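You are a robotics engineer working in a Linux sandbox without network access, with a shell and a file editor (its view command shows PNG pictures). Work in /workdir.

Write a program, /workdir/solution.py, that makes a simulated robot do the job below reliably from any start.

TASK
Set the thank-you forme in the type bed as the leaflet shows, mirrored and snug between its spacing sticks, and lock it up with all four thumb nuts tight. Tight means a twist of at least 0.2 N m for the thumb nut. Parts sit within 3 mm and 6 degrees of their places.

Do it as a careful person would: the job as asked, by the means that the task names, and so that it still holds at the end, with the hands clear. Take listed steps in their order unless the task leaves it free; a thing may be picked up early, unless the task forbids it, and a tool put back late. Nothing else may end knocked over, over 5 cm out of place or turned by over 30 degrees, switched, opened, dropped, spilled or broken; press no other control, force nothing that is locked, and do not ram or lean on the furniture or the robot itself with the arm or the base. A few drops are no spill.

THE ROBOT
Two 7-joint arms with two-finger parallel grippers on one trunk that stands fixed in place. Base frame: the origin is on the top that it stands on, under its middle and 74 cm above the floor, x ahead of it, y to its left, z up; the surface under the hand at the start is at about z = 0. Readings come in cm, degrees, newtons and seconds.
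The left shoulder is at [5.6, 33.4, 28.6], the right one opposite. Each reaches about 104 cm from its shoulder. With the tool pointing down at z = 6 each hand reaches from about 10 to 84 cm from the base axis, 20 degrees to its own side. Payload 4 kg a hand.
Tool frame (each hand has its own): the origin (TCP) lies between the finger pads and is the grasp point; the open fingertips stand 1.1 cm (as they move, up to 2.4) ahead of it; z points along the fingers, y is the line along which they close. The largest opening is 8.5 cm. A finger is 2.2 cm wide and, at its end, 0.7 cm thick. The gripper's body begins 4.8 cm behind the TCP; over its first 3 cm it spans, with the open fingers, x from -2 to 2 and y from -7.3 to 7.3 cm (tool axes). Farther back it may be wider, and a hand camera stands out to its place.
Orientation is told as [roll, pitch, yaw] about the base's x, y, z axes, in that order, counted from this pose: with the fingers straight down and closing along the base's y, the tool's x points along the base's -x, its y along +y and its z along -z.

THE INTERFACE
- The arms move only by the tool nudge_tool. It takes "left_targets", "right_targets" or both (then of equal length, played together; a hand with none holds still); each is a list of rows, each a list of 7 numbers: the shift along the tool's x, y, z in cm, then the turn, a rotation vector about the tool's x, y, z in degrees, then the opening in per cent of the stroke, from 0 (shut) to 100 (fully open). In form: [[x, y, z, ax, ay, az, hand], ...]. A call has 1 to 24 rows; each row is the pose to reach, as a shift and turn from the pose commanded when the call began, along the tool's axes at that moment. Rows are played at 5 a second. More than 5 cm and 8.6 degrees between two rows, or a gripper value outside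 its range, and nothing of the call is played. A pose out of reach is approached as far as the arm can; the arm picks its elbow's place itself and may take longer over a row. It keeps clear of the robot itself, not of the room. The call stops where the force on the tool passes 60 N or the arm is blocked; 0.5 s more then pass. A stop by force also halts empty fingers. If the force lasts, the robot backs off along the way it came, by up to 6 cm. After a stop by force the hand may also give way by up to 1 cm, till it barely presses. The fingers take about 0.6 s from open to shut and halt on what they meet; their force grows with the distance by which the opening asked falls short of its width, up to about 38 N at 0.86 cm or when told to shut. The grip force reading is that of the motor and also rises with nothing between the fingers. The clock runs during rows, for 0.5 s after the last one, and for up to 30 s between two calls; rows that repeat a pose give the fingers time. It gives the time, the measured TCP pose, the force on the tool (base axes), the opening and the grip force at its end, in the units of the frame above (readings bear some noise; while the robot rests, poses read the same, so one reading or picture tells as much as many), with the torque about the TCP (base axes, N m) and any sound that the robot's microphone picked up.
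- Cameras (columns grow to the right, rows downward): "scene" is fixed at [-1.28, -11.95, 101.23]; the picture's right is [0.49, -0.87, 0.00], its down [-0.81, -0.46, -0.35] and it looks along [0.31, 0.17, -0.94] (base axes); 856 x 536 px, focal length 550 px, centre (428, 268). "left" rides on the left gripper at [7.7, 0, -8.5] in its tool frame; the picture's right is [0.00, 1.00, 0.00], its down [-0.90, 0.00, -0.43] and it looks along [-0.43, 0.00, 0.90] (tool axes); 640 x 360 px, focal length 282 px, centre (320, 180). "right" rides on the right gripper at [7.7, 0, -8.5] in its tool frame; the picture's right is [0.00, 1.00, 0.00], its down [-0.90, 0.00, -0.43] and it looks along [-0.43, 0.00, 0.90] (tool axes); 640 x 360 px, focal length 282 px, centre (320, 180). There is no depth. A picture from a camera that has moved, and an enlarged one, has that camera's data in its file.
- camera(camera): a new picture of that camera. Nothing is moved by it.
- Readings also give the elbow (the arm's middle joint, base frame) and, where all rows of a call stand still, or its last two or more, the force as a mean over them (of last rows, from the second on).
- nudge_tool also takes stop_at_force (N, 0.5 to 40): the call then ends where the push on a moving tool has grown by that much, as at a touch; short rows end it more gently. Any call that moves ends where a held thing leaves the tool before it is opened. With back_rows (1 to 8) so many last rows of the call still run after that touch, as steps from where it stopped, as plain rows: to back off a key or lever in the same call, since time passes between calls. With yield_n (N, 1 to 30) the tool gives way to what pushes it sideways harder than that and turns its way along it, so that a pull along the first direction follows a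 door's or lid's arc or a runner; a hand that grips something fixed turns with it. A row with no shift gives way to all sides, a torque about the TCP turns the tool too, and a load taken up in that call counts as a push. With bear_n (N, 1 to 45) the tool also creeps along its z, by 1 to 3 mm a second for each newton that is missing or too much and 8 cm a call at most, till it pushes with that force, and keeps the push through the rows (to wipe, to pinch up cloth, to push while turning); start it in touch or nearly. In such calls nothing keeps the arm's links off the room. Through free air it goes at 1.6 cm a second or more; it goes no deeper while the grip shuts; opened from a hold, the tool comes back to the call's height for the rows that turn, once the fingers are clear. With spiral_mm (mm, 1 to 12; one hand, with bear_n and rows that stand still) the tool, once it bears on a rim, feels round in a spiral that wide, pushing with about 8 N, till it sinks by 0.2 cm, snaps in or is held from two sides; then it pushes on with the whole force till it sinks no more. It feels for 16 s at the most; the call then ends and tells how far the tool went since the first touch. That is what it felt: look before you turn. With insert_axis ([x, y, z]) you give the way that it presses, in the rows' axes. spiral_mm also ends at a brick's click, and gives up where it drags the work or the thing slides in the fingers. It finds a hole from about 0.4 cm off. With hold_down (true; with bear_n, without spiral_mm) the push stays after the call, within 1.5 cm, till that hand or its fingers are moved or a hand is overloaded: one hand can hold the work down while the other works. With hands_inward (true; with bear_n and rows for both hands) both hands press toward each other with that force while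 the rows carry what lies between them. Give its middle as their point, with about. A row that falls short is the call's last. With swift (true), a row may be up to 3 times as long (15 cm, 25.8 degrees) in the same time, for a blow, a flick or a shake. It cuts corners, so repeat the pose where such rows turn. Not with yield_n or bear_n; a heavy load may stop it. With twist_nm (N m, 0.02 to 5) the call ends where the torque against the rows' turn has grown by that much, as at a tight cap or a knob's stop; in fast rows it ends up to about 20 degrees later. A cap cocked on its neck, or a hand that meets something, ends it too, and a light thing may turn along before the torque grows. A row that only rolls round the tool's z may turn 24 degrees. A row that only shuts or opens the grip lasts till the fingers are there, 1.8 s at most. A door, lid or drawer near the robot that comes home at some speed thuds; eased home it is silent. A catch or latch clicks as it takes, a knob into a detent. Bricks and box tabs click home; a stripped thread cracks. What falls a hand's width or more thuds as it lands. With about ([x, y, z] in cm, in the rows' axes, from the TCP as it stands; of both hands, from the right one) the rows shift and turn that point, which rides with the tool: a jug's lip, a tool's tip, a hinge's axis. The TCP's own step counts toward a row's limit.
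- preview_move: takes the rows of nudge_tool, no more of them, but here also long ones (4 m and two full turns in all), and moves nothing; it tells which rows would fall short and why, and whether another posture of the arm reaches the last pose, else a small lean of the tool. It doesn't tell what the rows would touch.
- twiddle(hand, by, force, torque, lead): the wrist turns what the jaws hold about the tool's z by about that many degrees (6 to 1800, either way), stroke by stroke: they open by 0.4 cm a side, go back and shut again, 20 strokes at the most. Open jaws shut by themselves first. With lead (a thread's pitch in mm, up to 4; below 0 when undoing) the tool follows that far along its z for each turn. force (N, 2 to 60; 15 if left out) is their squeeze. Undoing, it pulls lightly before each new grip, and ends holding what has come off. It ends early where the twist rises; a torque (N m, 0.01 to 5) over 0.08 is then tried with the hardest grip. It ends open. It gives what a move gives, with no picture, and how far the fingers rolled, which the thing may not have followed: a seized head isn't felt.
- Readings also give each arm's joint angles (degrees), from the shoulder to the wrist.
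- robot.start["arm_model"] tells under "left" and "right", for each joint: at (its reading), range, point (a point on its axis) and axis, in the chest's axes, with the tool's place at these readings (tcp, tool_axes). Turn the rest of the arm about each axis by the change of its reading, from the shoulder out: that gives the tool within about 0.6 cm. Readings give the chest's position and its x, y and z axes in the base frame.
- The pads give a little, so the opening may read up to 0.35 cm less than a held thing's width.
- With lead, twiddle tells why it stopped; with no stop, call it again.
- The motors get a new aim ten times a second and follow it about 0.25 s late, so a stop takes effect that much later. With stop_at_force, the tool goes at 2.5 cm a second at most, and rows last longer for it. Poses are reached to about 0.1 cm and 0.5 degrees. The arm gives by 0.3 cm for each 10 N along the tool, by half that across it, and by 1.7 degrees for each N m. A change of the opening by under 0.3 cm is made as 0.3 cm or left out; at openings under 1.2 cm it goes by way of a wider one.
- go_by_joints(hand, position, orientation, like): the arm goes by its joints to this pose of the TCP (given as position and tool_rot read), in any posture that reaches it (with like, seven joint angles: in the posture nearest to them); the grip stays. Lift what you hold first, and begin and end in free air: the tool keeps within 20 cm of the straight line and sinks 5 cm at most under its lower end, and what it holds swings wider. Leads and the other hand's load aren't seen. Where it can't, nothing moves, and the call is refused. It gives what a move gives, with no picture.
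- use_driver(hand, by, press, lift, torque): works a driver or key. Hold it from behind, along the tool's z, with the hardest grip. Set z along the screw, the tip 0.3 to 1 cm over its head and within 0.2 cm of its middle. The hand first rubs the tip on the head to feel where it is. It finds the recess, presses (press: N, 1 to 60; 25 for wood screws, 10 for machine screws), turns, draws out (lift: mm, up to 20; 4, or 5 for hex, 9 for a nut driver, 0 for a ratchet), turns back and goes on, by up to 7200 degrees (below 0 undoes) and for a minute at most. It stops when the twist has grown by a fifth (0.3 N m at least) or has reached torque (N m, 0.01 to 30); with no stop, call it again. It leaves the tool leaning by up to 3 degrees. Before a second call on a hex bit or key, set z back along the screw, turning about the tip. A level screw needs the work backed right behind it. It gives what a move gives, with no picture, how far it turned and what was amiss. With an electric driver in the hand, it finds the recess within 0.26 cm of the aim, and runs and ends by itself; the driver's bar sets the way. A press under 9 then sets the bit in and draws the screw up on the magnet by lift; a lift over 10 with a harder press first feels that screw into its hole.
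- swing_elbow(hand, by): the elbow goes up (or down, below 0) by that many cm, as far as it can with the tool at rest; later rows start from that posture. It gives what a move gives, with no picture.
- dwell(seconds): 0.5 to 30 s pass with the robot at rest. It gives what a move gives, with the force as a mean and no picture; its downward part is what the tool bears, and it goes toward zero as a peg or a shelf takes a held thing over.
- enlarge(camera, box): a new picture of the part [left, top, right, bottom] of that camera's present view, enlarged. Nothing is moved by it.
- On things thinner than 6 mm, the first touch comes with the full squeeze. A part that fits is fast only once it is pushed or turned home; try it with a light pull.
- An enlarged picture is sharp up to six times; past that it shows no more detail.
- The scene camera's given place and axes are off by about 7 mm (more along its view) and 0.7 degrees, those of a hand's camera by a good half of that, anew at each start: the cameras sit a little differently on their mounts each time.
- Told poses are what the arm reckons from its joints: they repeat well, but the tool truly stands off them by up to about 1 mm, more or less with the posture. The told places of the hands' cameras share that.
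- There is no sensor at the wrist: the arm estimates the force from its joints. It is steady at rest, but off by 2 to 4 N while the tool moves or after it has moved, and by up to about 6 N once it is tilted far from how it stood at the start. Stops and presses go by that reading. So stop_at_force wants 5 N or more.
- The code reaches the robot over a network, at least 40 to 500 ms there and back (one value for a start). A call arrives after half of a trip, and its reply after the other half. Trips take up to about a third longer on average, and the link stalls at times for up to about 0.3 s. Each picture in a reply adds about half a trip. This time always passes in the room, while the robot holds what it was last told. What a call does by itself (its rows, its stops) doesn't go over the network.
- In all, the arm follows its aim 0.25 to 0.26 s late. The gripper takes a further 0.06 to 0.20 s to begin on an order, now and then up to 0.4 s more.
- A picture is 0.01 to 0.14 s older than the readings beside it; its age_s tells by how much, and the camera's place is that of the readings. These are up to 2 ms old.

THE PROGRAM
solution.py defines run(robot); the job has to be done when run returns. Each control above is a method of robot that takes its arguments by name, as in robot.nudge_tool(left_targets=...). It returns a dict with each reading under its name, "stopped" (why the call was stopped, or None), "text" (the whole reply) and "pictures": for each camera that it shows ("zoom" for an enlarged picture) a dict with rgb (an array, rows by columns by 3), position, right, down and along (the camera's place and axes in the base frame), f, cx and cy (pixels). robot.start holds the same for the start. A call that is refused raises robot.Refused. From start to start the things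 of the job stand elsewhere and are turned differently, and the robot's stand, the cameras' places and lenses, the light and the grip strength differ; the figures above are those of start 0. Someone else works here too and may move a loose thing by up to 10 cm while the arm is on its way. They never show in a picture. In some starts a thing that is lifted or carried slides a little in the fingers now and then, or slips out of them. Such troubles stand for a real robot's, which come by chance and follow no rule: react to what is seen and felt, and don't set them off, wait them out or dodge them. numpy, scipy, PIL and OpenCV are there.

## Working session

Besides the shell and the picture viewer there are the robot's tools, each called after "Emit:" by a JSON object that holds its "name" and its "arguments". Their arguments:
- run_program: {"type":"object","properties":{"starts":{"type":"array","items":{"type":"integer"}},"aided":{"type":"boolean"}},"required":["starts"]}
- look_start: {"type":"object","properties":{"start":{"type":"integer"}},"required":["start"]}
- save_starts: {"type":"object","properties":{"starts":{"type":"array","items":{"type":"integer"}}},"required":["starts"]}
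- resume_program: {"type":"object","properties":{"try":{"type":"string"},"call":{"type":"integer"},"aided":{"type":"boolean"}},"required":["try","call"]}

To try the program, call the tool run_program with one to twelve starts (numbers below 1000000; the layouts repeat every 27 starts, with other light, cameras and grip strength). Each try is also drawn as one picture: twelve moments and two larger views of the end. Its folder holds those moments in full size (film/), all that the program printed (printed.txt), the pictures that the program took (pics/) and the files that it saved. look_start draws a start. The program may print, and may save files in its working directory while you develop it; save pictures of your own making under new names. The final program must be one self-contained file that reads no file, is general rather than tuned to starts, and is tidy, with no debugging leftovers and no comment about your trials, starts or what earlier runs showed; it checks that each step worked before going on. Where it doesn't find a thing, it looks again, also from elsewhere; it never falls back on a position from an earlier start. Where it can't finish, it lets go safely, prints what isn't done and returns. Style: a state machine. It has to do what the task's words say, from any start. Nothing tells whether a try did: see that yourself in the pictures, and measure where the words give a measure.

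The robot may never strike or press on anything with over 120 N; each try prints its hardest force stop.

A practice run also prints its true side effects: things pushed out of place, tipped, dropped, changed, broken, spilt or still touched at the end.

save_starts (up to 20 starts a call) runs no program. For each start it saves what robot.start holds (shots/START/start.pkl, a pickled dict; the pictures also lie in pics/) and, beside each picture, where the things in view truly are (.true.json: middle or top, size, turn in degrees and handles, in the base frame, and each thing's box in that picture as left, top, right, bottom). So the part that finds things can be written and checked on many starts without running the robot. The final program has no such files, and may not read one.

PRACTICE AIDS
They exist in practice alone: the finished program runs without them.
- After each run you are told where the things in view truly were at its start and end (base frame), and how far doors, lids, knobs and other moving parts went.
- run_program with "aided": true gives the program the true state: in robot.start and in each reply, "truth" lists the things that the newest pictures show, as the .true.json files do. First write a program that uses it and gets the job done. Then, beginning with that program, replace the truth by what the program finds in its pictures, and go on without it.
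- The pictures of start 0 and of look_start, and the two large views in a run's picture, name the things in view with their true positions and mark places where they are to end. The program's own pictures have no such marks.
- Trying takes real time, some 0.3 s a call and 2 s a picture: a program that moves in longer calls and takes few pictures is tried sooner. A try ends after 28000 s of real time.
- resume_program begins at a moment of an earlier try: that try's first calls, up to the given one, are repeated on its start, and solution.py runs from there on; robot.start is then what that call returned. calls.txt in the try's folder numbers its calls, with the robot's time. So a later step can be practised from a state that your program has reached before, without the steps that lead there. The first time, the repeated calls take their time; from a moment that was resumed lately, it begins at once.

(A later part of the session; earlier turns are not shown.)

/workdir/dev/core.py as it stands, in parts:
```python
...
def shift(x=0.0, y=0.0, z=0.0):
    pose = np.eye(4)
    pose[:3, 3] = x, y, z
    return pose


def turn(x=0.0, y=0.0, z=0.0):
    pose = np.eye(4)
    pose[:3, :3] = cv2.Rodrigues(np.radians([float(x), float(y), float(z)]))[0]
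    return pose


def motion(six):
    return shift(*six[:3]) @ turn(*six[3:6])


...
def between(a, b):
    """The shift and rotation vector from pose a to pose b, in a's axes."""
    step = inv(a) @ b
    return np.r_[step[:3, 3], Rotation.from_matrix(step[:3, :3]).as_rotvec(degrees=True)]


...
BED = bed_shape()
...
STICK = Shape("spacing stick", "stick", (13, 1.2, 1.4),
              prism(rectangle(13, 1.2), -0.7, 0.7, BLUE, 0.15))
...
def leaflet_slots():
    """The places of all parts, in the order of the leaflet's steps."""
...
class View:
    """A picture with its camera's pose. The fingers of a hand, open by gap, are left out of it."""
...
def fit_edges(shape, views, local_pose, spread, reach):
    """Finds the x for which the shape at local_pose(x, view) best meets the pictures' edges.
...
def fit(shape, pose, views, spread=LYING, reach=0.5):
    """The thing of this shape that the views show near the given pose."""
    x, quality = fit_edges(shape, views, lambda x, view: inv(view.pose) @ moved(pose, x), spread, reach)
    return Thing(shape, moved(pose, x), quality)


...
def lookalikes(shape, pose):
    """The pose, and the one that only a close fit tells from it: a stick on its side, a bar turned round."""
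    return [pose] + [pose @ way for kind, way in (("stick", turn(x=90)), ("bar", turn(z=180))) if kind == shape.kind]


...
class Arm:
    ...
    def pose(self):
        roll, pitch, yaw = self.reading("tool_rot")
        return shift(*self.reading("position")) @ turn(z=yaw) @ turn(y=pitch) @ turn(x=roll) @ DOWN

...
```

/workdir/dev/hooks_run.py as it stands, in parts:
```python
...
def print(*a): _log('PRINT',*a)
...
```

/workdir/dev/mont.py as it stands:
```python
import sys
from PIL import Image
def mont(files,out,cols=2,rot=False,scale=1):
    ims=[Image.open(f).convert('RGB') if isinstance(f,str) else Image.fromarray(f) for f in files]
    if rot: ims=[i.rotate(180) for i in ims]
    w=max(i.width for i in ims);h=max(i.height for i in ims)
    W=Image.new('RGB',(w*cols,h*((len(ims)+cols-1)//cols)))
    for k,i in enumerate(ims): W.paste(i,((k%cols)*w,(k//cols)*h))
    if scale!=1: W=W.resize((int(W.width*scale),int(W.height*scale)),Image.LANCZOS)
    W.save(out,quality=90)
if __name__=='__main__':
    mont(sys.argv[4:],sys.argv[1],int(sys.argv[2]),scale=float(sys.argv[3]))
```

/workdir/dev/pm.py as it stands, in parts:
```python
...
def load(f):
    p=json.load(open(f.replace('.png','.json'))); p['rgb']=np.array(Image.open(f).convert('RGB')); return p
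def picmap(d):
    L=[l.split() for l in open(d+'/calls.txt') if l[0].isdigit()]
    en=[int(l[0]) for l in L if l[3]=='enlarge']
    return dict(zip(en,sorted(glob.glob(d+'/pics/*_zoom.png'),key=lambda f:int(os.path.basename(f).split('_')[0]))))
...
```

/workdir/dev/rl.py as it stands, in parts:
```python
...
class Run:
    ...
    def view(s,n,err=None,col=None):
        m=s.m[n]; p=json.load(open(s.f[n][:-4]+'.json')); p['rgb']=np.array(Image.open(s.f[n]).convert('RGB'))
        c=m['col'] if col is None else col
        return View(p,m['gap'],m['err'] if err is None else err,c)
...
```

```bash
cd /workdir/dev; cat p3_arm.py; grep -n "def lookalikes" -A14 p2_vision.py; grep -n "def sharpened" -A16 p2_vision.py; grep -n "def best_fit" -A10 p2_vision.py;  grep -n "^def fit(" -A12 p2_vision.py
```

```text
# ---------------------------------------------------------------- moving

SHOULDER_Z = 28.6
SHOULDERS = {"left": np.array([6, 33, SHOULDER_Z]), "right": np.array([6, -33, SHOULDER_Z])}
UPPER_ARM, FOREARM, HAND = 42.1, 31.4, 31.0
WRIST_REACH = (25.8, 71.8)
ROLL_LIMIT = 164
REST_HEIGHT = 13
TOUCH = 10            # newtons; well above the error of the force reading

# Balls that cover the hand, in the tool's frame: x, y, z, radius.
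HAND_BALLS = np.array([(0, 0, 0, 1.5), (0, 3.2, -2.5, 2.2), (0, -3.2, -2.5, 2.2),
                       (0, 4.8, -6.3, 2.5), (0, -4.8, -6.3, 2.5), (0, 0, -9, 4), (0, 0, -15, 4.7),
                       (0, 0, -22, 4.7), (0, 0, -30, 6), (8, 0, -9.5, 3.2),
                       (5.5, 2.5, -17, 3), (5.5, -2.5, -17, 3)])
# The robot's mast, its foot, its bracket and the arms' columns: pose, size, rounding.
ROBOT_BOXES = [(shift(), (0, 0, 200), 3), (shift(), (0, 0, 8), 5.3), (shift(-1.5, 0, 9), (18, 5.5, 3), 0),
               *((shift(*shoulder[:2]), (0, 0, 60), 5.5) for shoulder in SHOULDERS.values())]
WALL_Y = -36          # in the bed's frame


def links(stance):
    """The upper arm, forearm and hand as vectors in the arm's upright plane, with the elbow up.

    A stance is a pose as the arm sees it: the wrist's bearing and level distance from the shoulder,
    the TCP's height, the outward and sideways parts of the tool's axis, and the last joint's roll."""
    _, radius, z, outward, sideways, _ = stance
    hand = HAND * np.array([outward, sideways, -np.sqrt(max(0, 1 - outward ** 2 - sideways ** 2))])
    wrist = np.array([radius, 0, z - hand[2] - SHOULDER_Z])
    bend = (UPPER_ARM ** 2 + wrist @ wrist - FOREARM ** 2) / (2 * UPPER_ARM * norm(wrist))
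    rise = np.arccos(min(bend, 1)) + np.arctan2(wrist[2], radius)
    upper = UPPER_ARM * np.array([np.cos(rise), 0, np.sin(rise)])
    return upper, wrist - upper, hand


def wrist_bend(stance):
    """The sine of the angle by which the hand hangs below the forearm's line."""
    _, fore, hand = links(stance)
    return (hand[0] * fore[2] - hand[2] * fore[0]) / (HAND * FOREARM)


def rows_needed(a, b, step):
    way = between(a, b)
    return max(norm(way[:3]) / step, norm(way[3:]) / 7.3)


class Rig:
    """The robot with its newest readings."""

    def __init__(self, robot):
        self.robot = robot
        self.readings = robot.start
        self.obstacles = list(ROBOT_BOXES)
        self.arms = [Arm(self, "left"), Arm(self, "right")]

    def learn_room(self, bed, leaflet, share_seen):
        """Adds the leaflet's stand, wider if little of it was seen, and the wall behind it to the obstacles."""
        width, height = np.add(LEAFLET_SIZE, (2 if share_seen > GOOD_FIT else 50, 1))
        self.obstacles = ROBOT_BOXES + [(bed @ leaflet @ shift(0, -20, height / 2), (width, 40, height), 0.5),
                                        (bed @ shift(0, WALL_Y - 50), (400, 100, 400), 0)]
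        for arm in self.arms:
            arm.reserve_rest()

    def call(self, control, **arguments):
        try:
            reply = getattr(self.robot, control)(**arguments)
        except self.robot.Refused as refusal:
            raise Trouble(f"{control} was refused: {refusal}") from refusal
        if "left_position" in reply:
            self.readings = reply
        return reply


class Arm:
    def __init__(self, rig, name):
        self.rig, self.name = rig, name
        self.shoulder = SHOULDERS[name]
        self.side = np.sign(self.shoulder[1])
        self.opening = STROKE
        self.parked = False
        self.rest = []
        self.load = np.empty((0, 3))
        self.mount_error = np.eye(4)
        self.table_colour = None

    def reading(self, name):
        return np.array(self.rig.readings[f"{self.name}_{name}"], float)

    @property
    def other(self):
        return next(arm for arm in self.rig.arms if arm is not self)

    @property
    def gap(self):
        return float(self.reading("finger_gap"))

    @property
    def pose(self):
        roll, pitch, yaw = self.reading("tool_rot")
        return shift(*self.reading("position")) @ turn(z=yaw) @ turn(y=pitch) @ turn(x=roll) @ DOWN

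    def tool(self, stance):
        """The tool's pose in a stance."""
        upper, fore, hand = links(stance)
        hinge = np.cross(unit(hand), unit(fore)) - (0, 0.3, 0)
        front = unit(np.cross(hinge, hand))
        pose = shift(*(upper + fore + hand))
        pose[:3, :3] = np.transpose([front, np.cross(unit(hand), front), unit(hand)])
        return shift(*self.shoulder) @ turn(z=stance[0]) @ pose @ turn(z=-stance[5])

    def stance(self, tool):
        wrist = tool[:3, 3] - HAND * tool[:3, 2] - self.shoulder
        axis = apply(turn(z=-heading(wrist)), tool[:3, 2])
        stance = np.array([heading(wrist), norm(wrist[:2]), tool[2, 3], *axis[:2], 0])
        stance[5] = -heading(tool[:3, 0] @ self.tool(stance)[:3, :3])
        return stance

    @property
    def roll(self):
        return -self.side * self.reading("joint angles")[6]

    def clearance(self, tool):
        """The least distance of the hand, its load and the arm from the robot, the leaflet and the wall."""
        centres = apply(tool, np.vstack([HAND_BALLS[:, :3], self.load]))
        radii = np.r_[HAND_BALLS[:, 3], [0.5] * len(self.load)]
        gaps = [box_distance(centres, pose, size) - rounding - radii
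                for pose, size, rounding in self.rig.obstacles + self.other.rest]
        arm = np.linspace(self.shoulder, tool[:3, 3] - HAND * tool[:3, 2], 12)
        from_mast = norm(arm[:, :2], axis=1) - 7.5 - 2 * np.sin(np.linspace(0, np.pi, 12))
        return min(np.min(gaps), from_mast.min())

    def reaches(self, tool, margin=0.5):
        """Whether the arm can take this pose, well off its limits and its singular postures."""
        wrist = tool[:3, 3] - HAND * tool[:3, 2] - self.shoulder
        if tool[2, 2] > -0.35 or not WRIST_REACH[0] < norm(wrist) < WRIST_REACH[1]:
            return False
        stance = self.stance(tool)
        upper, fore, hand = map(unit, links(stance))
        return (-97 < self.side * stance[0] < 115 and abs(stance[5]) < ROLL_LIMIT
                and upper[0] > 0.12 and hand @ fore > -0.3
                and wrist_bend(stance) > 0.5 + 0.4 * hand[2] and self.clearance(tool) > margin)

    def strain(self, tool):
        """A cost for a pose that grows toward the arm's limits and toward obstacles."""
        stance = self.stance(tool)
        return (abs(stance[5]) ** 3 / 4e5 + 30 * max(0, 0.4 - wrist_bend(stance))
                + 3 * max(0, 11 - links(stance)[0][0]) + 6 * max(0, 3.5 - self.clearance(tool)))

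    @property
    def holding(self):
        return self.opening == 0 and self.gap > 0.7

    def rows(self, poses):
        here = self.pose
        return {f"{self.name}_targets": [[*between(here, pose).tolist(), 100 * self.opening / STROKE]
                                         for pose in poses]}

    def play(self, poses, **options):
        """Runs through the poses and comes to rest. Returns why it stopped early, or None."""
        for first in range(0, len(poses), 22):
            part = poses[first:first + 22]
            reply = self.rig.call("nudge_tool", **self.rows(part + part[-1:] * 2), **options)
            if "left the tool" in (reply["stopped"] or ""):
                raise Trouble("the part has slipped out of the fingers")
            if reply["stopped"]:
                return reply["stopped"]
        return None

    def line(self, *goals, step=2.0, **options):
        """Goes straight to each goal in turn. Returns why it stopped early, or None."""
        poses = [self.pose]
        for goal in goals:
            start, count = poses[-1], int(rows_needed(poses[-1], goal, step)) + 1
            poses += [start @ motion(between(start, goal) * (k + 1) / count) for k in range(count)]
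        return self.play(poses[1:], **options)

    def feel(self, *goals, step=0.4):
        """Goes straight toward each goal in turn, and tells whether a touch ended the move."""
        return bool(self.line(*goals, step=step, stop_at_force=TOUCH))

    def feel_round(self):
        """Bears down lightly and feels round in a spiral until the held part sinks."""
        self.rig.call("nudge_tool", **self.rows([self.pose] * 3), bear_n=6, spiral_mm=4)

    def twist(self, angle, torque, calls):
        """Rolls the tool by an angle, spread over some calls. Returns why it stopped early, or None."""
        steps = np.linspace(0, angle / calls, 23)[1:]
        stops = (self.play([self.pose @ turn(z=step) for step in steps], twist_nm=torque) for _ in range(calls))
        return next(filter(None, stops), None)

    def set_fingers(self, opening):
        opening = float(np.clip(opening, 0, STROKE))
        if opening != self.opening:
            self.opening, self.load = opening, np.empty((0, 3))
            self.play([self.pose])

    def sweep(self, start, goal, step):
        """The poses from one stance to another, a row apart."""
        probes = [self.tool(stance) for stance in np.linspace(start, goal, 13)]
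        count = 12 * max(rows_needed(a, b, step) for a, b in zip(probes, probes[1:]))
        return (self.tool(stance) for stance in np.linspace(start, goal, int(count) + 2)[1:])

    def route(self, goal):
        """Stances that lead clear of everything to a pose: straight, or else by short detours."""
        def needed(pose):
            return min(1.5, *(clearance - 0.4 + 0.1 * norm(pose[:3, 3] - end[:3, 3]) for end, clearance in ends))

        def clear(a, b):
            return all(self.clearance(pose) > needed(pose) for pose in self.sweep(a, b, 2))

        def detour(via):
            return sum(norm((via - end) * (0.7, 1, 1, 30, 30, 0.15)) for end in (start, finish))

        ends = [(end, self.clearance(end)) for end in (self.pose, goal)]
        start, finish = self.stance(self.pose), self.stance(goal)
        start[5] = self.roll + wrap(start[5] - self.roll)
        if clear(start, finish):
            return [start, finish]
        heights = np.unique(np.ceil([start[2], finish[2], start[2] + 8, REST_HEIGHT]) // 2 * 2 + 1)
        grid = np.array(list(product(range(-100, 101, 10), (29, 37, 45, 55), heights, [0], [0],
                                     range(-160, 161, 40))))
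        vias = (via for via in [start + (0, 0, 6, 0, 0, 0)] + sorted(grid, key=detour)
                if links(via)[0][0] > 8 and self.reaches(self.tool(via), needed(self.tool(via)) + 1))
        outward, inward = [[start]], [[finish]]
        for via in islice(vias, 300):
            there = next((way + [via] for way in outward[:2] + outward[:1:-1][:3] if clear(way[-1], via)), None)
            onward = next(([via] + way for way in inward[:2] + inward[:1:-1][:3] if clear(way[0], via)), None)
            if there and onward:
                return there + onward[1:]
            outward += [there] if there else []
            inward += [onward] if onward else []
        raise Trouble("there is no clear way for the arm")

    def travel(self, goal, step=4.5):
        """Goes through free air to the goal, with the other arm out of the way."""
        if not self.other.parked:
            self.other.park()
        self.parked = False
        self.fly(goal, step)
        error = between(self.pose, goal)
        if norm(error[:3]) > 0.6 or norm(error[3:]) > 3:
            self.fly(goal, step)
            if apart(self.pose, goal) > 0.6 or norm(between(self.pose, goal)[3:]) > 3:
                raise Trouble("the arm fell short")

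    def fly(self, goal, step=4.5):
        self.unwind_shoulder()
        way = self.route(goal)
        poses = [pose for a, b in zip(way, way[1:]) for pose in self.sweep(a, b, step)]
        for part in np.array_split(poses, 1 + len(poses) // 14):
            stopped = self.play(list(part))
            if stopped:
                raise Trouble(stopped)
            self.raise_elbow()

    def unwind_shoulder(self):
        """Leaves the posture with the shoulder turned half round, in which the arm cannot reach across."""
        if self.reading("joint angles")[1] < -5:
            bearing, *_, roll = (-self.side * self.stance(self.pose)).tolist()
            with suppress(Trouble):
                self.rig.call("go_by_joints", hand=self.name, position=self.reading("position").tolist(),
                              orientation=self.reading("tool_rot").tolist(), like=[bearing, 20, 0, 90, 0, 70, roll])

    def raise_elbow(self):
        """Brings the elbow back over the line from shoulder to wrist if it has drifted off."""
        elbow = self.reading("elbow")
        inward = -self.side * apply(turn(z=-self.stance(self.pose)[0]), elbow - self.shoulder)[1]
        if not -10 < inward < np.clip(norm(elbow[:2]) - 10, 2, 10):
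            self.rig.call("swing_elbow", hand=self.name, by=30)

    def rest_pose(self):
        """The pose in which the arm is folded up and swung as far to its own side as there is room."""
        rolls, found = sorted((-110, 0, 110), key=lambda roll: abs(roll - self.roll)), []
        for bearing in range(-50, 71, 10):
            poses = [self.tool((self.side * bearing, 29, REST_HEIGHT, 0, 0, roll)) for roll in rolls]
            free = [pose for pose in poses if self.reaches(pose, 1.5)]
            if found and not free:
                break
            found = free
        return found[0] if found else self.pose

    def reserve_rest(self):
        """Marks the room that the arm takes when it is parked, for the other arm to keep out of."""
        bearing = self.stance(self.rest_pose())[0]
        self.rest = [(shift(*self.shoulder) @ turn(z=bearing) @ shift(16), (32, 0, 100), 7)]

    def park(self):
        self.fly(self.rest_pose())
        self.parked = True

    def look(self, points=None):
        """Takes a picture, enlarged to the given points if there are any."""
        if points is None:
            picture = self.rig.call("camera", camera=self.name)["pictures"][self.name]
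        else:
            local = apply(inv(self.pose @ CAMERA @ self.mount_error), points)
            pixels = np.clip(PICTURE / 2 + FOCAL * local[:, :2] / np.maximum(local[:, 2:], 1), 0, PICTURE)
            half = PICTURE / 2 * np.clip(((np.ptp(pixels, axis=0) + 24) / PICTURE).max(), 0.2, 1)
            centre = np.clip((pixels.min(0) + pixels.max(0)) / 2, half, PICTURE - half)
            box = np.round(np.r_[centre - half, centre + half]).astype(int).tolist()
            picture = self.rig.call("enlarge", camera=self.name, box=box)["pictures"]["zoom"]
        view = View(picture, self.gap, self.mount_error, self.table_colour)
        if view.table_colour is None:
            colours = view.log_colour[view.clear > 0]
            view.table_colour = np.median(colours[colours[:, 1] > np.median(colours[:, 1])]
                                          @ (np.eye(3) - [[0], [1], [0]]), axis=0)
        return view


219:def lookalikes(shape, pose):
220-    """The pose, and the one that only a close fit tells from it: a stick on its side, a bar turned round."""
221-    return [pose] + [pose @ way for kind, way in (("stick", turn(x=90)), ("bar", turn(z=180))) if kind == shape.kind]
222-
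223-
224-def find_plain_parts(view, floor):
225-    """The sticks, bars and nuts that lie flat. floor(pose) is the level that they lie on."""
226-    things = []
227-    for shape in (STICK, BAR, NUT):
228-        for pose, length, width in view.blobs(shape.kind, shape.size[2] / 2):
229-            if -1 < length - shape.size[0] < 2.2 and -0.6 < width - shape.size[1] < 2:
230-                pose[:3, 3] = view.ground(view.project(pose[:3, 3]), floor(pose) + pose[2, 3])
231-                things.append(best_fit(shape, lookalikes(shape, pose) if shape is BAR else [pose], [view]))
232-    return [thing for thing in things if thing.quality > GOOD_FIT]
233-
361:    def sharpened(self, pose):
362-        """A stick, bar or nut fitted to the edges near a rough pose: level, unless it fits better aslant."""
363-        shape = self.shape
364-        rim = shift(z=NUT_RIM if shape is NUT else 0)
365-        level = shift(*(pose @ rim)[:3, 3]) @ turn(z=heading(pose[:, 0])) @ inv(rim)
366-        flat = best_fit(shape, lookalikes(shape, level), self.views, (1, 1, 0.3, 0.02, 0.02, 10), 0.7)
367-        aslant = best_fit(shape, lookalikes(shape, pose), self.views, (0.3, 0.3, 0.5, 10, 10, 10), 0.4)
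368-        if shape is NUT and self.gap(flat.pose) < -NUT_RIM:
369-            flat.pose = flat.pose @ rim @ turn(x=180) @ inv(rim)
370-        return flat if flat.quality > aslant.quality - 0.08 else aslant
371-
372-
174:def best_fit(shape, poses, views, spread=LYING, reach=0.5):
175-    return max((fit(shape, pose, views, spread, reach) for pose in poses),
176-               key=lambda thing: thing.quality)
177-
178-
179-def find_bed(view):
180-    """The bed's pose, or None. At least three studs have to stand out on the plate, to tell which way it lies."""
181-    def stud_contrast(pose):
182-        patches = [apply(pose, np.add(list(product(np.linspace(-0.6, 0.6, 9), repeat=2)), stud)
183-                         @ np.eye(2, 3) + (0, 0, STUD_Z - 0.8)) for stud in STUDS]
184-        return sorted(sample(spots, view.project(patch)[None]).max() for patch in patches)[1]
168:def fit(shape, pose, views, spread=LYING, reach=0.5):
169-    """The thing of this shape that the views show near the given pose."""
170-    x, quality = fit_edges(shape, views, lambda x, view: inv(view.pose) @ moved(pose, x), spread, reach)
171-    return Thing(shape, moved(pose, x), quality)
172-
173-
174-def best_fit(shape, poses, views, spread=LYING, reach=0.5):
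175-    return max((fit(shape, pose, views, spread, reach) for pose in poses),
176-               key=lambda thing: thing.quality)
177-
178-
179-def find_bed(view):
180-    """The bed's pose, or None. At least three studs have to stand out on the plate, to tell which way it lies."""
```

```bash
cd /workdir; ls; ls -d */*051* */*052* 2>/dev/null | head -30; cat dev/last.py
```

```text
dev
pics
runs
shots
solution.py
start0
v
runs/051_start270
runs/051_start272
runs/051_start273
runs/051_start274
runs/051_start275
runs/051_start277
runs/051_start278
runs/051_start281
runs/051_start282
runs/051_start283
runs/051_start287
runs/051_start293
runs/052_start273
shots/1051
import sys,glob,re,os
from PIL import Image, ImageDraw
import numpy as np
from mont import mont
ims=[]
for d in sorted(glob.glob('/workdir/runs/%03d_*'%int(sys.argv[1]))):
    L=[l.split() for l in open(d+'/calls.txt') if l[0].isdigit()]
    lt=max(i for i,l in enumerate(L) if l[3]=='twiddle')
    k=next(i for i in range(lt,len(L)) if all(l[3]=='enlarge' for l in L[i:i+4]))
    pics=sorted(glob.glob(d+'/pics/*_zoom.png'),key=lambda f:int(os.path.basename(f).split('_')[0]))
    back=sum(l[3]=='enlarge' for l in L[k:])
    im=Image.open(pics[-back]).convert('RGB'); w,h=im.size
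    im=im.crop(((w-h*1.15)//2,0,(w+h*1.15)//2,h)).resize((460,400),Image.LANCZOS); ImageDraw.Draw(im).text((4,4),d.split('start')[1],fill=(255,255,0)); ims.append(np.array(im))
mont(ims,'/workdir/v/last%s.png'%sys.argv[1],4)
```

```bash
cd /workdir/dev; sed -i "s/    lt=max(i for i,l in enumerate(L) if l\[3\]=='twiddle')/    if not any(l[3]=='twiddle' for l in L): continue\n    lt=max(i for i,l in enumerate(L) if l[3]=='twiddle')/" last.py; python3 last.py 51; cat ../runs/051_start273/printed.txt | head; grep -n "PUSH" -B22 -A25 ../runs/052_start273/log.txt | cut -c1-200 | head -90; cat pm.py
```

```text
Not done: spacing stick 1, T in line 1, H in line 1, A in line 1, N in line 1, K in line 1, spacing stick 2, heart in line 2, Y in line 2, O in line 2, U in line 2, heart in line 2, spacing stick 3, side lock bar, foot lock bar, thumb nut 1, thumb nut 2, thumb nut 3, thumb nut 4.
121-    H [-0.05, -0.05, 2.1] tilt 0 at [44.0, 24.2, 5.3] F 39.2
122-   #84 look right f305
123-  fit measure_hold spacing stick [-0.0, -0.01, 0.11, -0.0, -0.05, -0.02] q0.93
124-  fit measure_hold spacing stick [0.01, -0.01, 0.0, -0.0, 0.0, -0.04] q0.88
125- hold spacing stick (44.03 24.17 5.30 y44.9 t0.1) q0.00 ~spacing d(0.03 -0.03 0.00) y-0 tilt0
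126-   #85 look right f316
127-  fit look_at_bed bed [0.02, -0.02, -0.03, -0.0, 0.0, -0.07] q0.75
128-STATE put_down spacing stick 1 #85 real 98
129-   #86 nudge r n12 {'stop_at_force': 10} [44.06,24.31,3.79] [-0.1,0.0,-135.1] [-2.1,-1.5,3.6] 1.19 q [ 7 41 72 -9 58 68] t146  
130-    H [-0.05, -0.03, 2.09] tilt 0 at [44.0, 24.3, 1.7] F 39.2
131-   #87 nudge r n3  [44.04,24.33,3.7] [0.0,0.0,-135.1] [-1.1,-0.9,0.6] 1.6 q [ 7 41 72 -9 58 68] t148  
132-   #88 nudge r n7  [44.0,24.33,11.72] [0.0,0.0,-135.1] [-1.2,1.2,-0.5] 1.6 q [ 7 35 82 -9 58 64] t150  
133-STATE choose spacing stick 1 #88 real 103
134-STATE push_stick spacing stick 1 #88 real 103
135-   #89 nudge r n12  [39.74,-8.94,19.21] [0.1,-0.1,-86.5] [-1.5,-0.4,0.3] 1.6 q [ -4 102  56  56  32  22] t154  
136-   #90 nudge r n12  [34.65,-28.04,12.99] [-0.2,0.0,-60.1] [-0.9,0.3,1.2] 1.6 q [ -6 129  36 108   5  15] t157  
137-   #91 nudge l n9  [36.44,49.04,12.36] [-0.2,0.0,92.7] [-0.7,0.0,-1.4] 8.53 q [  7 121  38 120 -23  20] t160  
138-   #92 nudge l n9  [44.46,23.15,11.81] [0.2,0.3,44.8] [-0.5,-0.6,-1.6] 8.53 q [ -8 111  42 116   8  27] t163  
139-   #93 look left f380
140-  fit look_at_bed bed [0.03, 0.03, 0.01, 0.0, 0.0, 0.03] q0.82
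141-   #94 look left f455
142- seen spacing stick (44.09 24.38 1.66 y44.9 t0.0) q0.82 ~spacing d(0.09 0.08 -0.04) y-0 tilt0
143:PUSH [0.49 2.18] room 0.15
144-   #95 nudge l n3  [44.46,23.19,11.82] [0.2,0.3,44.8] [-0.5,-0.5,-1.4] 0.0 q [ -8 111  42 116   8  27] t166  
145-   #96 nudge l n5  [42.15,25.67,7.38] [-0.1,0.0,44.8] [0.0,-0.6,0.3] 0.0 q [ -6 119  31 118   7  30] t168  
146-   #97 nudge l n11 {'stop_at_force': 10} [42.14,25.62,3.87] [-0.1,0.1,45.3] [-0.7,1.0,0.7] 0.0 q [ -5 121  25 117   8  34] t171  
147-   #98 nudge l n24 {'stop_at_force': 10} [42.13,25.62,3.87] [0.2,-0.2,45.0] [0.4,-0.8,-0.9] 0.0 q [ -5 121  25 116   8  34] t177  
148-   #99 nudge l n4  [42.18,25.63,7.39] [-0.1,-0.1,45.0] [-0.2,-0.3,-2.0] 0.0 q [ -7 119  31 117   6  30] t179  
149-   #100 nudge l n7  [50.9,29.17,7.34] [-0.1,0.0,45.0] [-1.2,-0.6,-1.0] 0.0 q [ -7 104  40 125   0  37] t181  
150-   #101 nudge l n11 {'stop_at_force': 10} [50.9,29.09,3.84] [-0.1,0.0,45.0] [-0.3,0.0,1.3] 0.0 q [ -6 105  35 124   0  41] t184  
151-   #102 nudge l n12 {'stop_at_force': 10} [50.88,29.06,3.9] [0.3,0.2,45.0] [-1.5,-2.3,-1.5] 0.0 q [ -7 104  36 124   0  41] t188  
152-   #103 nudge l n4  [50.92,29.2,7.34] [0.0,0.0,45.0] [-0.2,-0.7,-2.8] 0.0 q [ -8 104  40 124   0  37] t189  
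153-   #104 nudge l n6  [45.33,22.47,11.86] [0.0,0.0,45.0] [0.9,0.0,-1.2] 0.0 q [ -8 110  43 115   9  28] t191  
154-   #105 nudge l n3  [45.34,22.47,11.84] [0.0,0.0,45.0] [1.1,0.0,-1.2] 8.53 q [ -8 110  43 115   9  28] t194  
155-STATE check spacing stick 1 #105 real 135
156-   #106 look left f377
157-  fit look_at_bed bed [-0.04, 0.03, -0.03, -0.0, 0.0, 0.03] q0.85
158-   #107 look left f451
159-  fit look_at_slot spacing stick [0.06, 0.03, -0.01, -0.0, 0.0, 0.07] q0.92
160-STATE accept spacing stick 1 #107 real 136
161-STATE choose T in line 1 #107 real 136
162- plan T left put_down cost 0 w3.4 open 4.8 (59.64 49.67 3.57 y18.9 t0.0) -> (38.92 21.70 2.12 y45.1 t0.0) lean  t0.0)
163-STATE approach T in line 1 #107 real 137
164-   #108 nudge l n13  [54.38,33.98,11.79] [0.2,0.0,122.0] [-0.2,0.0,-0.5] 4.83 q [14 95 51 68  7 36] t199  
165-   #109 nudge l n13  [59.59,49.68,11.59] [0.0,0.3,-160.9] [0.3,-0.5,-1.7] 4.83 q [32 78 62 17  0 46] t203  
166-   #110 nudge l n5  [59.65,49.74,6.57] [0.0,0.0,-160.8] [-0.6,0.1,-0.4] 4.83 q [32 80 57 19  0 51] t205  
167-   #111 look left f850
168- seen T (59.62 49.74 1.67 y18.9 t0.0) q0.88 ~t type d(-0.08 0.04 -0.03) y-0 tilt0
import sys,glob,os,json
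import numpy as np
from PIL import Image
def load(f):
    p=json.load(open(f.replace('.png','.json'))); p['rgb']=np.array(Image.open(f).convert('RGB')); return p
def picmap(d):
    L=[l.split() for l in open(d+'/calls.txt') if l[0].isdigit()]
    en=[int(l[0]) for l in L if l[3]=='enlarge']
    return dict(zip(en,sorted(glob.glob(d+'/pics/*_zoom.png'),key=lambda f:int(os.path.basename(f).split('_')[0]))))
if __name__=='__main__':
    from mont import mont
    m=picmap(glob.glob('/workdir/runs/'+sys.argv[1])[0]); mont([m[int(k)] for k in sys.argv[2:]],'/workdir/v/pm.png',3)
```

View /workdir/v/last51.png

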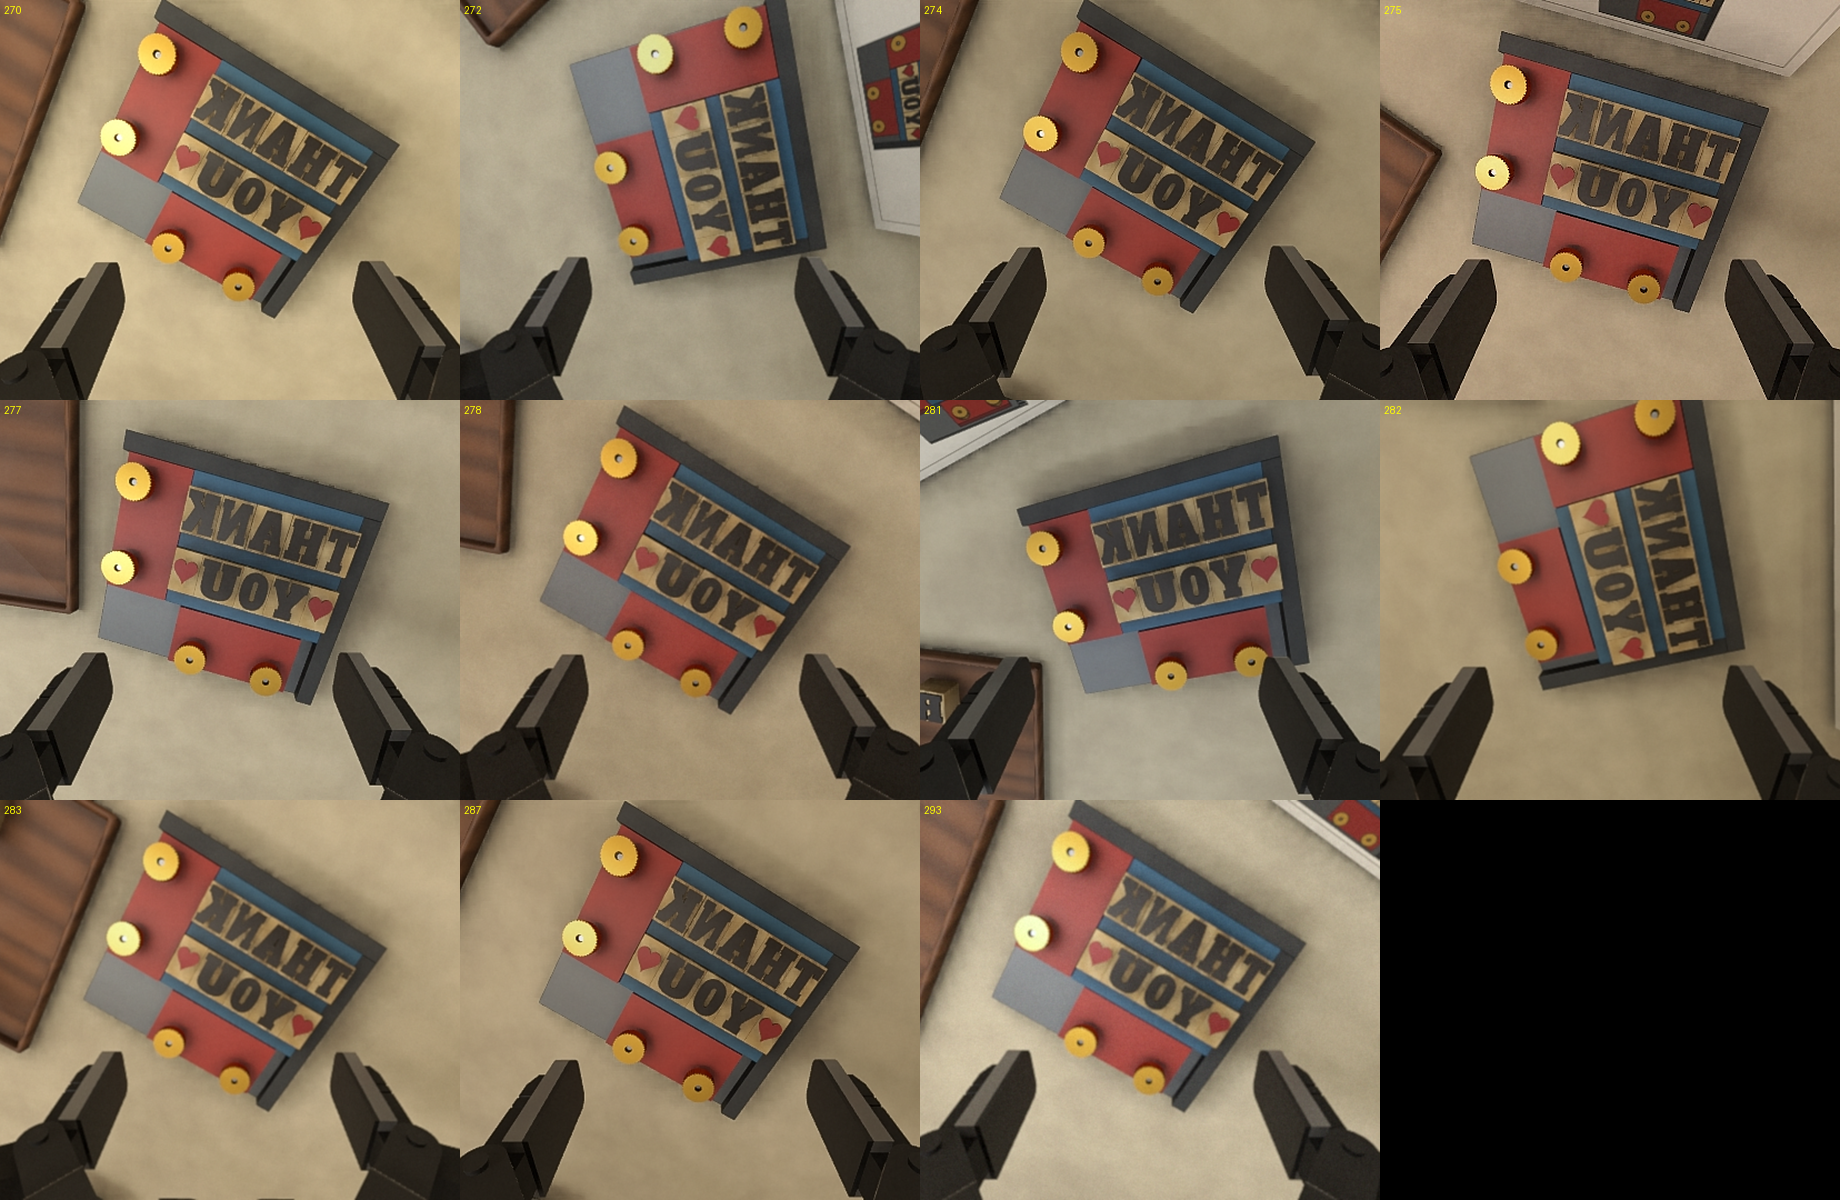

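```bash
cd /workdir/dev; cat mkres.py; sed -n 84,125p ../runs/051_start273/calls.txt | cut -c1-150; python3 -c "
import pickle
s=pickle.load(open('/workdir/runs/052_start273/snap.pkl','rb')); print({k:v['state'] for k,v in s.items()})"; sed -n 100,168p p2_vision.py
```

```text
# usage: mkres.py 014_start2 751 -> x_res.py
import sys,pickle
open('x_res.py','w').write('\n_RESUME=%r\n'%pickle.load(open('/workdir/runs/%s/snap.pkl'%sys.argv[1],'rb'))[int(sys.argv[2])])
84 141.1 s enlarge
85 141.7 s enlarge
86 145.2 s nudge_tool
87 146.9 s nudge_tool
88 149.2 s nudge_tool
89 152.8 s nudge_tool
90 156.1 s nudge_tool
91 158.8 s nudge_tool
92 161.4 s nudge_tool
93 161.9 s enlarge
94 162.5 s enlarge
95 165.0 s nudge_tool
96 166.9 s nudge_tool
97 170.0 s nudge_tool
98 175.7 s nudge_tool
99 177.4 s nudge_tool
100 179.3 s nudge_tool
101 181.6 s nudge_tool
102 181.9 s enlarge
103 182.6 s enlarge
104 185.6 s nudge_tool
105 186.0 s enlarge
106 186.6 s enlarge
107 189.2 s nudge_tool
108 189.7 s enlarge
109 191.7 s nudge_tool
110 192.1 s enlarge
111 194.8 s nudge_tool
112 195.2 s enlarge
113 199.4 s nudge_tool
114 199.8 s enlarge
115 204.0 s nudge_tool
116 207.7 s nudge_tool
117 208.2 s enlarge
118 224.6 s nudge_tool
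119 225.0 s enlarge
120 227.1 s nudge_tool
121 227.5 s enlarge
122 229.7 s nudge_tool
123 231.5 s nudge_tool
124 231.9 s enlarge
125 233.9 s nudge_tool
{65: 'survey', 76: 'choose', 88: 'choose', 107: 'choose', 122: 'choose'}

    Returns the edge points, the pixels found, the normals there, whether an edge was
    found at all, and the picture's scale in pixels to the cm."""
    points, along, face, other_face, outward, contrast = shape.edges.transpose(1, 0, 2)
    sight = inv(local)[:3, 3] - points
    pixels = view.pixels(apply(local, points))
    shown = ((sight * face).sum(1) > 0) != ((sight * other_face).sum(1) > 0)
    shown &= sample(view.clear, pixels[None])[0] > 0
    if shown.sum() < 12:
        return None
    points, pixels = points[shown], pixels[shown]
    tangent = view.pixels(apply(local, points + 0.01 * along[shown])) - pixels
    tangent /= norm(tangent, axis=1, keepdims=True) + 1e-12
    normal = tangent[:, ::-1] * (1, -1)
    outside = view.pixels(apply(local, points + 0.01 * outward[shown])) - pixels
    normal *= np.sign((normal * outside).sum(1))[:, None]

    scale = view.f / np.median(apply(local, points)[:, 2])
    radius = np.clip(reach * scale, 2.5, 60)
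    steps = np.arange(-radius - 3, radius + 3.1, 0.5)
    across = pixels[:, None] + normal[:, None] * steps[:, None]
    profile = np.mean([sample(view.rgb, across + k * tangent[:, None]) for k in (-1, 0, 1)], axis=0)
    slope = gaussian_filter1d(profile, 1.6, axis=1, order=1)
    fall = -(gaussian_filter1d(np.log(profile + 8), 2, axis=1, order=1)
             * contrast[shown, None]).sum(2) * sample(view.clear, across)
    gate = np.clip(2 * fall / (np.abs(fall).max(1, keepdims=True) + 1e-6), 0, 1)
    score = norm(slope, axis=2) * gate
    best = np.argmax((score * np.exp(-0.5 * (steps / radius) ** 2))[:, 5:-5], axis=1) + 5
    rows = np.arange(len(best))
    before, peak, after = (score[rows, best + k] for k in (-1, 0, 1))
    fine = np.clip((after - before) / np.maximum(2 * (2 * peak - before - after), 1e-6), -1, 1)
    found = pixels + normal * (steps[best] + 0.5 * fine)[:, None]
    return points, found, normal, (fall[rows, best] > 0.012) & (peak > 0.8), scale


def fit_edges(shape, views, local_pose, spread, reach):
    """Finds the x for which the shape at local_pose(x, view) best meets the pictures' edges.

    spread is how far each part of x is expected to be from zero. Also returns the share of
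    the edges that are met."""
    spread = np.asarray(spread, float)
    x = np.zeros(len(spread))
    for radius in np.geomspace(reach, 0.06, 6):
        marks = [(view, find_edges(shape, view, local_pose(x, view), radius)) for view in views]
        marks = [(view, *mark) for view, mark in marks if mark]
        if not marks:
            return x, 0.0

        def misses(guess):
            return np.concatenate([
                ((view.pixels(apply(local_pose(guess, view), points)) - found) * normal).sum(1)
                for view, points, found, normal, _, _ in marks])

        real = np.concatenate([mark[4] for mark in marks])
        scale = np.mean([mark[5] for mark in marks])
        for _ in range(4):
            miss = misses(x)
            slopes = np.transpose([(misses(x + step) - miss) * 1e3 for step in np.diag(spread) / 1e3])
            weight = real / (1 + (miss / max(0.6, radius * scale / 3)) ** 2) * 60 * len(marks) / len(miss)
            weighted = slopes.T * weight
            x = x - spread * np.linalg.solve(weighted @ slopes + np.eye(len(x)),
                                             weighted @ miss + x / spread)
    return x, float(np.mean(real / (1 + (misses(x) / max(1.2, 0.045 * scale)) ** 4)))


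LYING = (1, 1, 0.02, 0.05, 0.05, 10)


def fit(shape, pose, views, spread=LYING, reach=0.5):
```

```bash
cd /workdir/dev; sed -n 1,98p p2_vision.py; grep -n "STATE calibrate" -A45 ../runs/052_start273/log.txt | grep -E "look|bed|STATE" | cut -c1-260; sed -n 1,50p ../runs/051_start273/calls.txt | grep -v nudge | tr '\n' ';'
```

```text
# ---------------------------------------------------------------- seeing

GOOD_FIT, FAIR_FIT = 0.6, 0.5


class View:
    """A picture with its camera's pose. The fingers of a hand, open by gap, are left out of it."""

    def __init__(self, picture, gap=None, mount_error=np.eye(4), table_colour=None):
        told = shift(*picture["position"])
        told[:3, :3] = np.transpose([picture["right"], picture["down"], picture["along"]])
        self.pose = told @ mount_error
        self.f = picture["f"]
        self.centre = np.array([picture["cx"], picture["cy"]]) - 0.5
        self.rgb = np.asarray(picture["rgb"], np.float32)
        self.log_colour = np.log(cv2.GaussianBlur(self.rgb, (0, 0), 0.8) + 4)
        self.table_colour = table_colour
        self.clear = np.pad(np.ones(np.subtract(self.rgb.shape[:2], 4), np.uint8), 2)
        for hull in () if gap is None else finger_hulls(gap - 0.1):
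            corners = self.pixels(apply(inv(CAMERA @ mount_error), hull))
            cv2.fillConvexPoly(self.clear, cv2.convexHull(corners.astype(np.int32)), 0)

    def pixels(self, local):
        return self.centre + self.f * local[..., :2] / np.maximum(local[..., 2:], 0.1)

    def project(self, points):
        return self.pixels(apply(inv(self.pose), points))

    def ground(self, pixels, z):
        """Where the rays through these pixels meet the level z."""
        flat = (np.asarray(pixels, float) - self.centre) / self.f
        rays = np.concatenate([flat, np.ones_like(flat[..., :1])], -1) @ self.pose[:3, :3].T
        return self.pose[:3, 3] + rays * (z - self.pose[2, 3]) / np.minimum(rays[..., 2:], -0.05)

    def shows(self, points):
        return sample(self.clear, self.project(points)[None])[0] > 0

    def mask(self, kind):
        """The pixels that have the colour of this kind of thing, judged against the table's."""
        colour = self.log_colour - self.table_colour
        red, yellow = colour[..., 0] - colour[..., 1], colour[..., 1] - colour[..., 2]
        light = colour[..., 1] - np.percentile(colour[..., 1], 75)
        table = (np.abs(red) < 0.1) & (np.abs(yellow) < 0.14) & (light > -0.6)
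        masks = {"bar": red > 0.55,
                 "stick": (red < -0.33) & (yellow < -0.28),
                 "nut": (yellow > 0.55) & (red > 0.1) & (red < 0.55),
                 "sort": (yellow > 0.1) & (yellow < 0.5) & (red > 0) & (red < 0.09 + yellow / 2),
                 "maybe bar": (red > 0.35) & (yellow < 0.3),
                 "maybe stick": red < 0.35 * yellow - 0.1,
                 "maybe nut": yellow > 0.3,
                 "maybe sort": table,
                 "pale": (yellow > -0.06) & (red > -0.06) & (red < 0.2),
                 "bed": (red + yellow < -0.1) & (red > -0.33) & (light < -0.25),
                 "case": (red > 0.14) & (red < 0.55) & (yellow < 0.3),
                 "table": table}
        return masks[kind].astype(np.uint8) & self.clear

    def paint(self, mask, things):
        """Draws the things into a mask, the farthest first. Glyphs come out as 0."""
        def outline(points):
            return np.int32(16 * np.clip(self.pixels(apply(local, points)), -2000, 2000))

        for thing in sorted(things, key=lambda thing: -norm(thing.pose[:3, 3] - self.pose[:3, 3])):
            local = inv(self.pose) @ thing.pose
            for piece in thing.shape.solids:
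                cv2.fillConvexPoly(mask, cv2.convexHull(outline(piece)), 1, shift=4)
            if thing.shape.glyph and local[:3, 2] @ local[:3, 3] < -SORT_HEIGHT / 2:
                cv2.fillPoly(mask, [outline(ring @ np.eye(2, 3) + (0, 0, SORT_HEIGHT / 2))
                                    for ring in thing.shape.glyph], 0, shift=4)
        return mask

    def covered(self, things):
        """The pixels on these things and close by them."""
        return cv2.dilate(self.paint(np.zeros_like(self.clear), things), np.ones((7, 7), np.uint8))

    def hide(self, things):
        """Leaves these things' pixels out of all fits."""
        self.clear = self.clear & (1 - self.covered(things))

    def blobs(self, kind, z, known=()):
        """The rectangle round each patch of a kind's colour at level z: pose, length, width."""
        mask = self.mask(kind) & (1 - self.covered(known))
        mask = cv2.morphologyEx(mask, cv2.MORPH_OPEN, np.ones((3, 3), np.uint8))
        for contour in cv2.findContours(mask, cv2.RETR_EXTERNAL, cv2.CHAIN_APPROX_NONE)[0]:
            outline = self.ground(contour[:, 0], z)[:, :2].astype(np.float32)
            centre, (length, width), yaw = cv2.minAreaRect(outline)
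            if width > length:
                length, width, yaw = width, length, yaw + 90
            if cv2.contourArea(outline) > max(1.5, 0.45 * length * width):
                yield shift(*centre, z) @ turn(z=yaw), length, width


def sample(image, pixels):
    pixels = np.clip(pixels, -9, 9999).astype(np.float32)
    return cv2.remap(image, pixels[..., 0], pixels[..., 1], cv2.INTER_LINEAR)


def find_edges(shape, view, local, reach):
12:STATE calibrate  #11 real 15
15-   #14 look right f395
17-   #16 look right f346
19-   #18 look right f392
21-   #20 look right f327
24-   #23 look right f319
26-   #25 look right f399
27-  fit calibrate bed [0.32, 0.24, -0.0, 0.0, -0.0, 0.14, 0.02, 0.21, -0.32, -0.07, -0.23, -0.13] q0.85
32-   #30 look left f435
34-   #32 look left f311
36-   #34 look left f397
39-   #37 look left f333
41-   #39 look left f310
44-   #42 look left f419
45-  fit calibrate bed [0.04, 0.0, -0.0, 0.0, 0.0, 0.22, 0.04, 0.01, -0.56, 0.28, 0.33, -0.33] q0.81
47- bed (41.07 17.46 0.00 y45.1 t0.0) ([0.04, 0.01, -0.56, 0.28, 0.33, -0.33], array([ 0.13,  0.  , -0.26], dtype=float32)) ([0.02, 0.21, -0.32, -0.07, -0.23, -0.13], array([ 0.13,  0.  , -0.26], dtype=float32))
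48-STATE find_case  #42 real 51
51-   #45 look left f286
53-   #47 look left f333
54-   #48 look left f1035
55-   #49 look left f1073
56-   #50 look left f1166
57-   #51 look left f1067
1 0.2 s camera;2 0.9 s camera;4 4.6 s camera;5 5.3 s camera;6 9.0 s go_by_joints;9 16.0 s camera;14 26.6 s enlarge;16 30.1 s enlarge;18 33.6 s enlarge;20 36.9 s enlarge;22 41.6 s swing_elbow;23 42.0 s enlarge;25 45.6 s enlarge;30 59.8 s enlarge;32 63.3 s enlarge;34 66.8 s enlarge;36 71.6 s swing_elbow;37 72.0 s enlarge;39 75.5 s enlarge;41 80.6 s swing_elbow;42 81.0 s enlarge;45 88.5 s enlarge;47 90.7 s enlarge;48 92.5 s enlarge;49 93.2 s enlarge;50 93.9 s enlarge;
```

```bash
cd /workdir/dev; cat > k273.py <<'E'
from core import *
from pm import load,picmap
m=picmap('/workdir/runs/051_start273')
bed=shift(41.07,17.46,0)@turn(z=45.1); tc=np.array([.13,0,-.26])
views=[View(load(m[k]),8.53,np.eye(4),tc) for k in (30,32,34,37,39,42)]
x,q=fit_edges(BED,views,lambda x,view: inv(view.pose@motion(x[6:]))@bed@motion(x),(2,2,0.01,0.02,0.02,5,0.4,0.4,0.6,0.4,0.4,0.4),1.5)
print(x.round(2),q); me=motion(x[6:]); bed=bed@motion(x*(1,1,0,0,0,1,*[0]*6))
V=lambda k:View(load(m[k]),8.53,me,tc)
s=leaflet_slots()[0]
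for kb,ks,off in((93,94,(.35,2.1)),(102,103,(0,0)),(105,106,(0,0))):
    b=fit(BED,bed,[V(kb)],(0.1,0.1,0.03,0.02,0.02,0.1),0.3); g=b.pose@s.pose
    for p in lookalikes(STICK,g@shift(*off)):
        for reach in(.3,.5,1.2):
            t=fit(STICK,p,[V(ks)],reach=reach); print(ks,reach,between(g,t.pose).round(2),round(t.quality,2))
E
python3 k273.py; python3 pm.py 051_start273 94 103 106 108 110 112
```

```text
[-0.01  0.03 -0.    0.    0.   -0.14  0.06  0.03 -0.55  0.33  0.23 -0.27] 0.8008049848897884
94 0.3 [ 0.64  2.16 -0.    0.01  0.   -0.36] 0.8
94 0.5 [ 0.64  2.16 -0.    0.01  0.   -0.35] 0.8
94 1.2 [ 0.64  2.16 -0.    0.01  0.   -0.35] 0.8
94 0.3 [ 5.90e-01  2.05e+00 -1.00e-02  9.00e+01 -1.00e-01 -1.00e-01] 0.53
94 0.5 [ 0.56  2.11 -0.   90.    0.52  0.51] 0.35
94 1.2 [ 5.70e-01  2.12e+00 -1.00e-02  9.00e+01  5.30e-01  5.30e-01] 0.33
103 0.3 [ 0.65 -0.01 -0.   -0.    0.    0.07] 0.95
103 0.5 [ 0.65 -0.01 -0.   -0.    0.    0.06] 0.95
103 1.2 [ 0.65 -0.01 -0.   -0.    0.    0.06] 0.95
103 0.3 [ 6.4e-01  9.0e-02 -0.0e+00  9.0e+01  8.0e-02  7.0e-02] 0.53
103 0.5 [ 6.5e-01  1.0e-02 -1.0e-02  9.0e+01  8.4e-01  8.4e-01] 0.35
103 1.2 [ 6.5e-01 -1.0e-02 -1.0e-02  9.0e+01  7.9e-01  7.8e-01] 0.34
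106 0.3 [-0.96 -0.   -0.    0.01  0.    0.12] 0.64
106 0.5 [ 0.64  0.01 -0.01  0.01  0.    0.32] 0.57
106 1.2 [ 0.64  0.02 -0.01  0.01  0.    0.38] 0.52
106 0.3 [-1.34e+00 -1.10e-01 -0.00e+00  9.00e+01  6.00e-02  6.00e-02] 0.44
106 0.5 [ 6.500e-01  8.000e-02 -0.000e+00  8.999e+01  1.510e+00  1.510e+00] 0.31
106 1.2 [ 6.500e-01  8.000e-02 -0.000e+00  8.999e+01  1.490e+00  1.490e+00] 0.31
```

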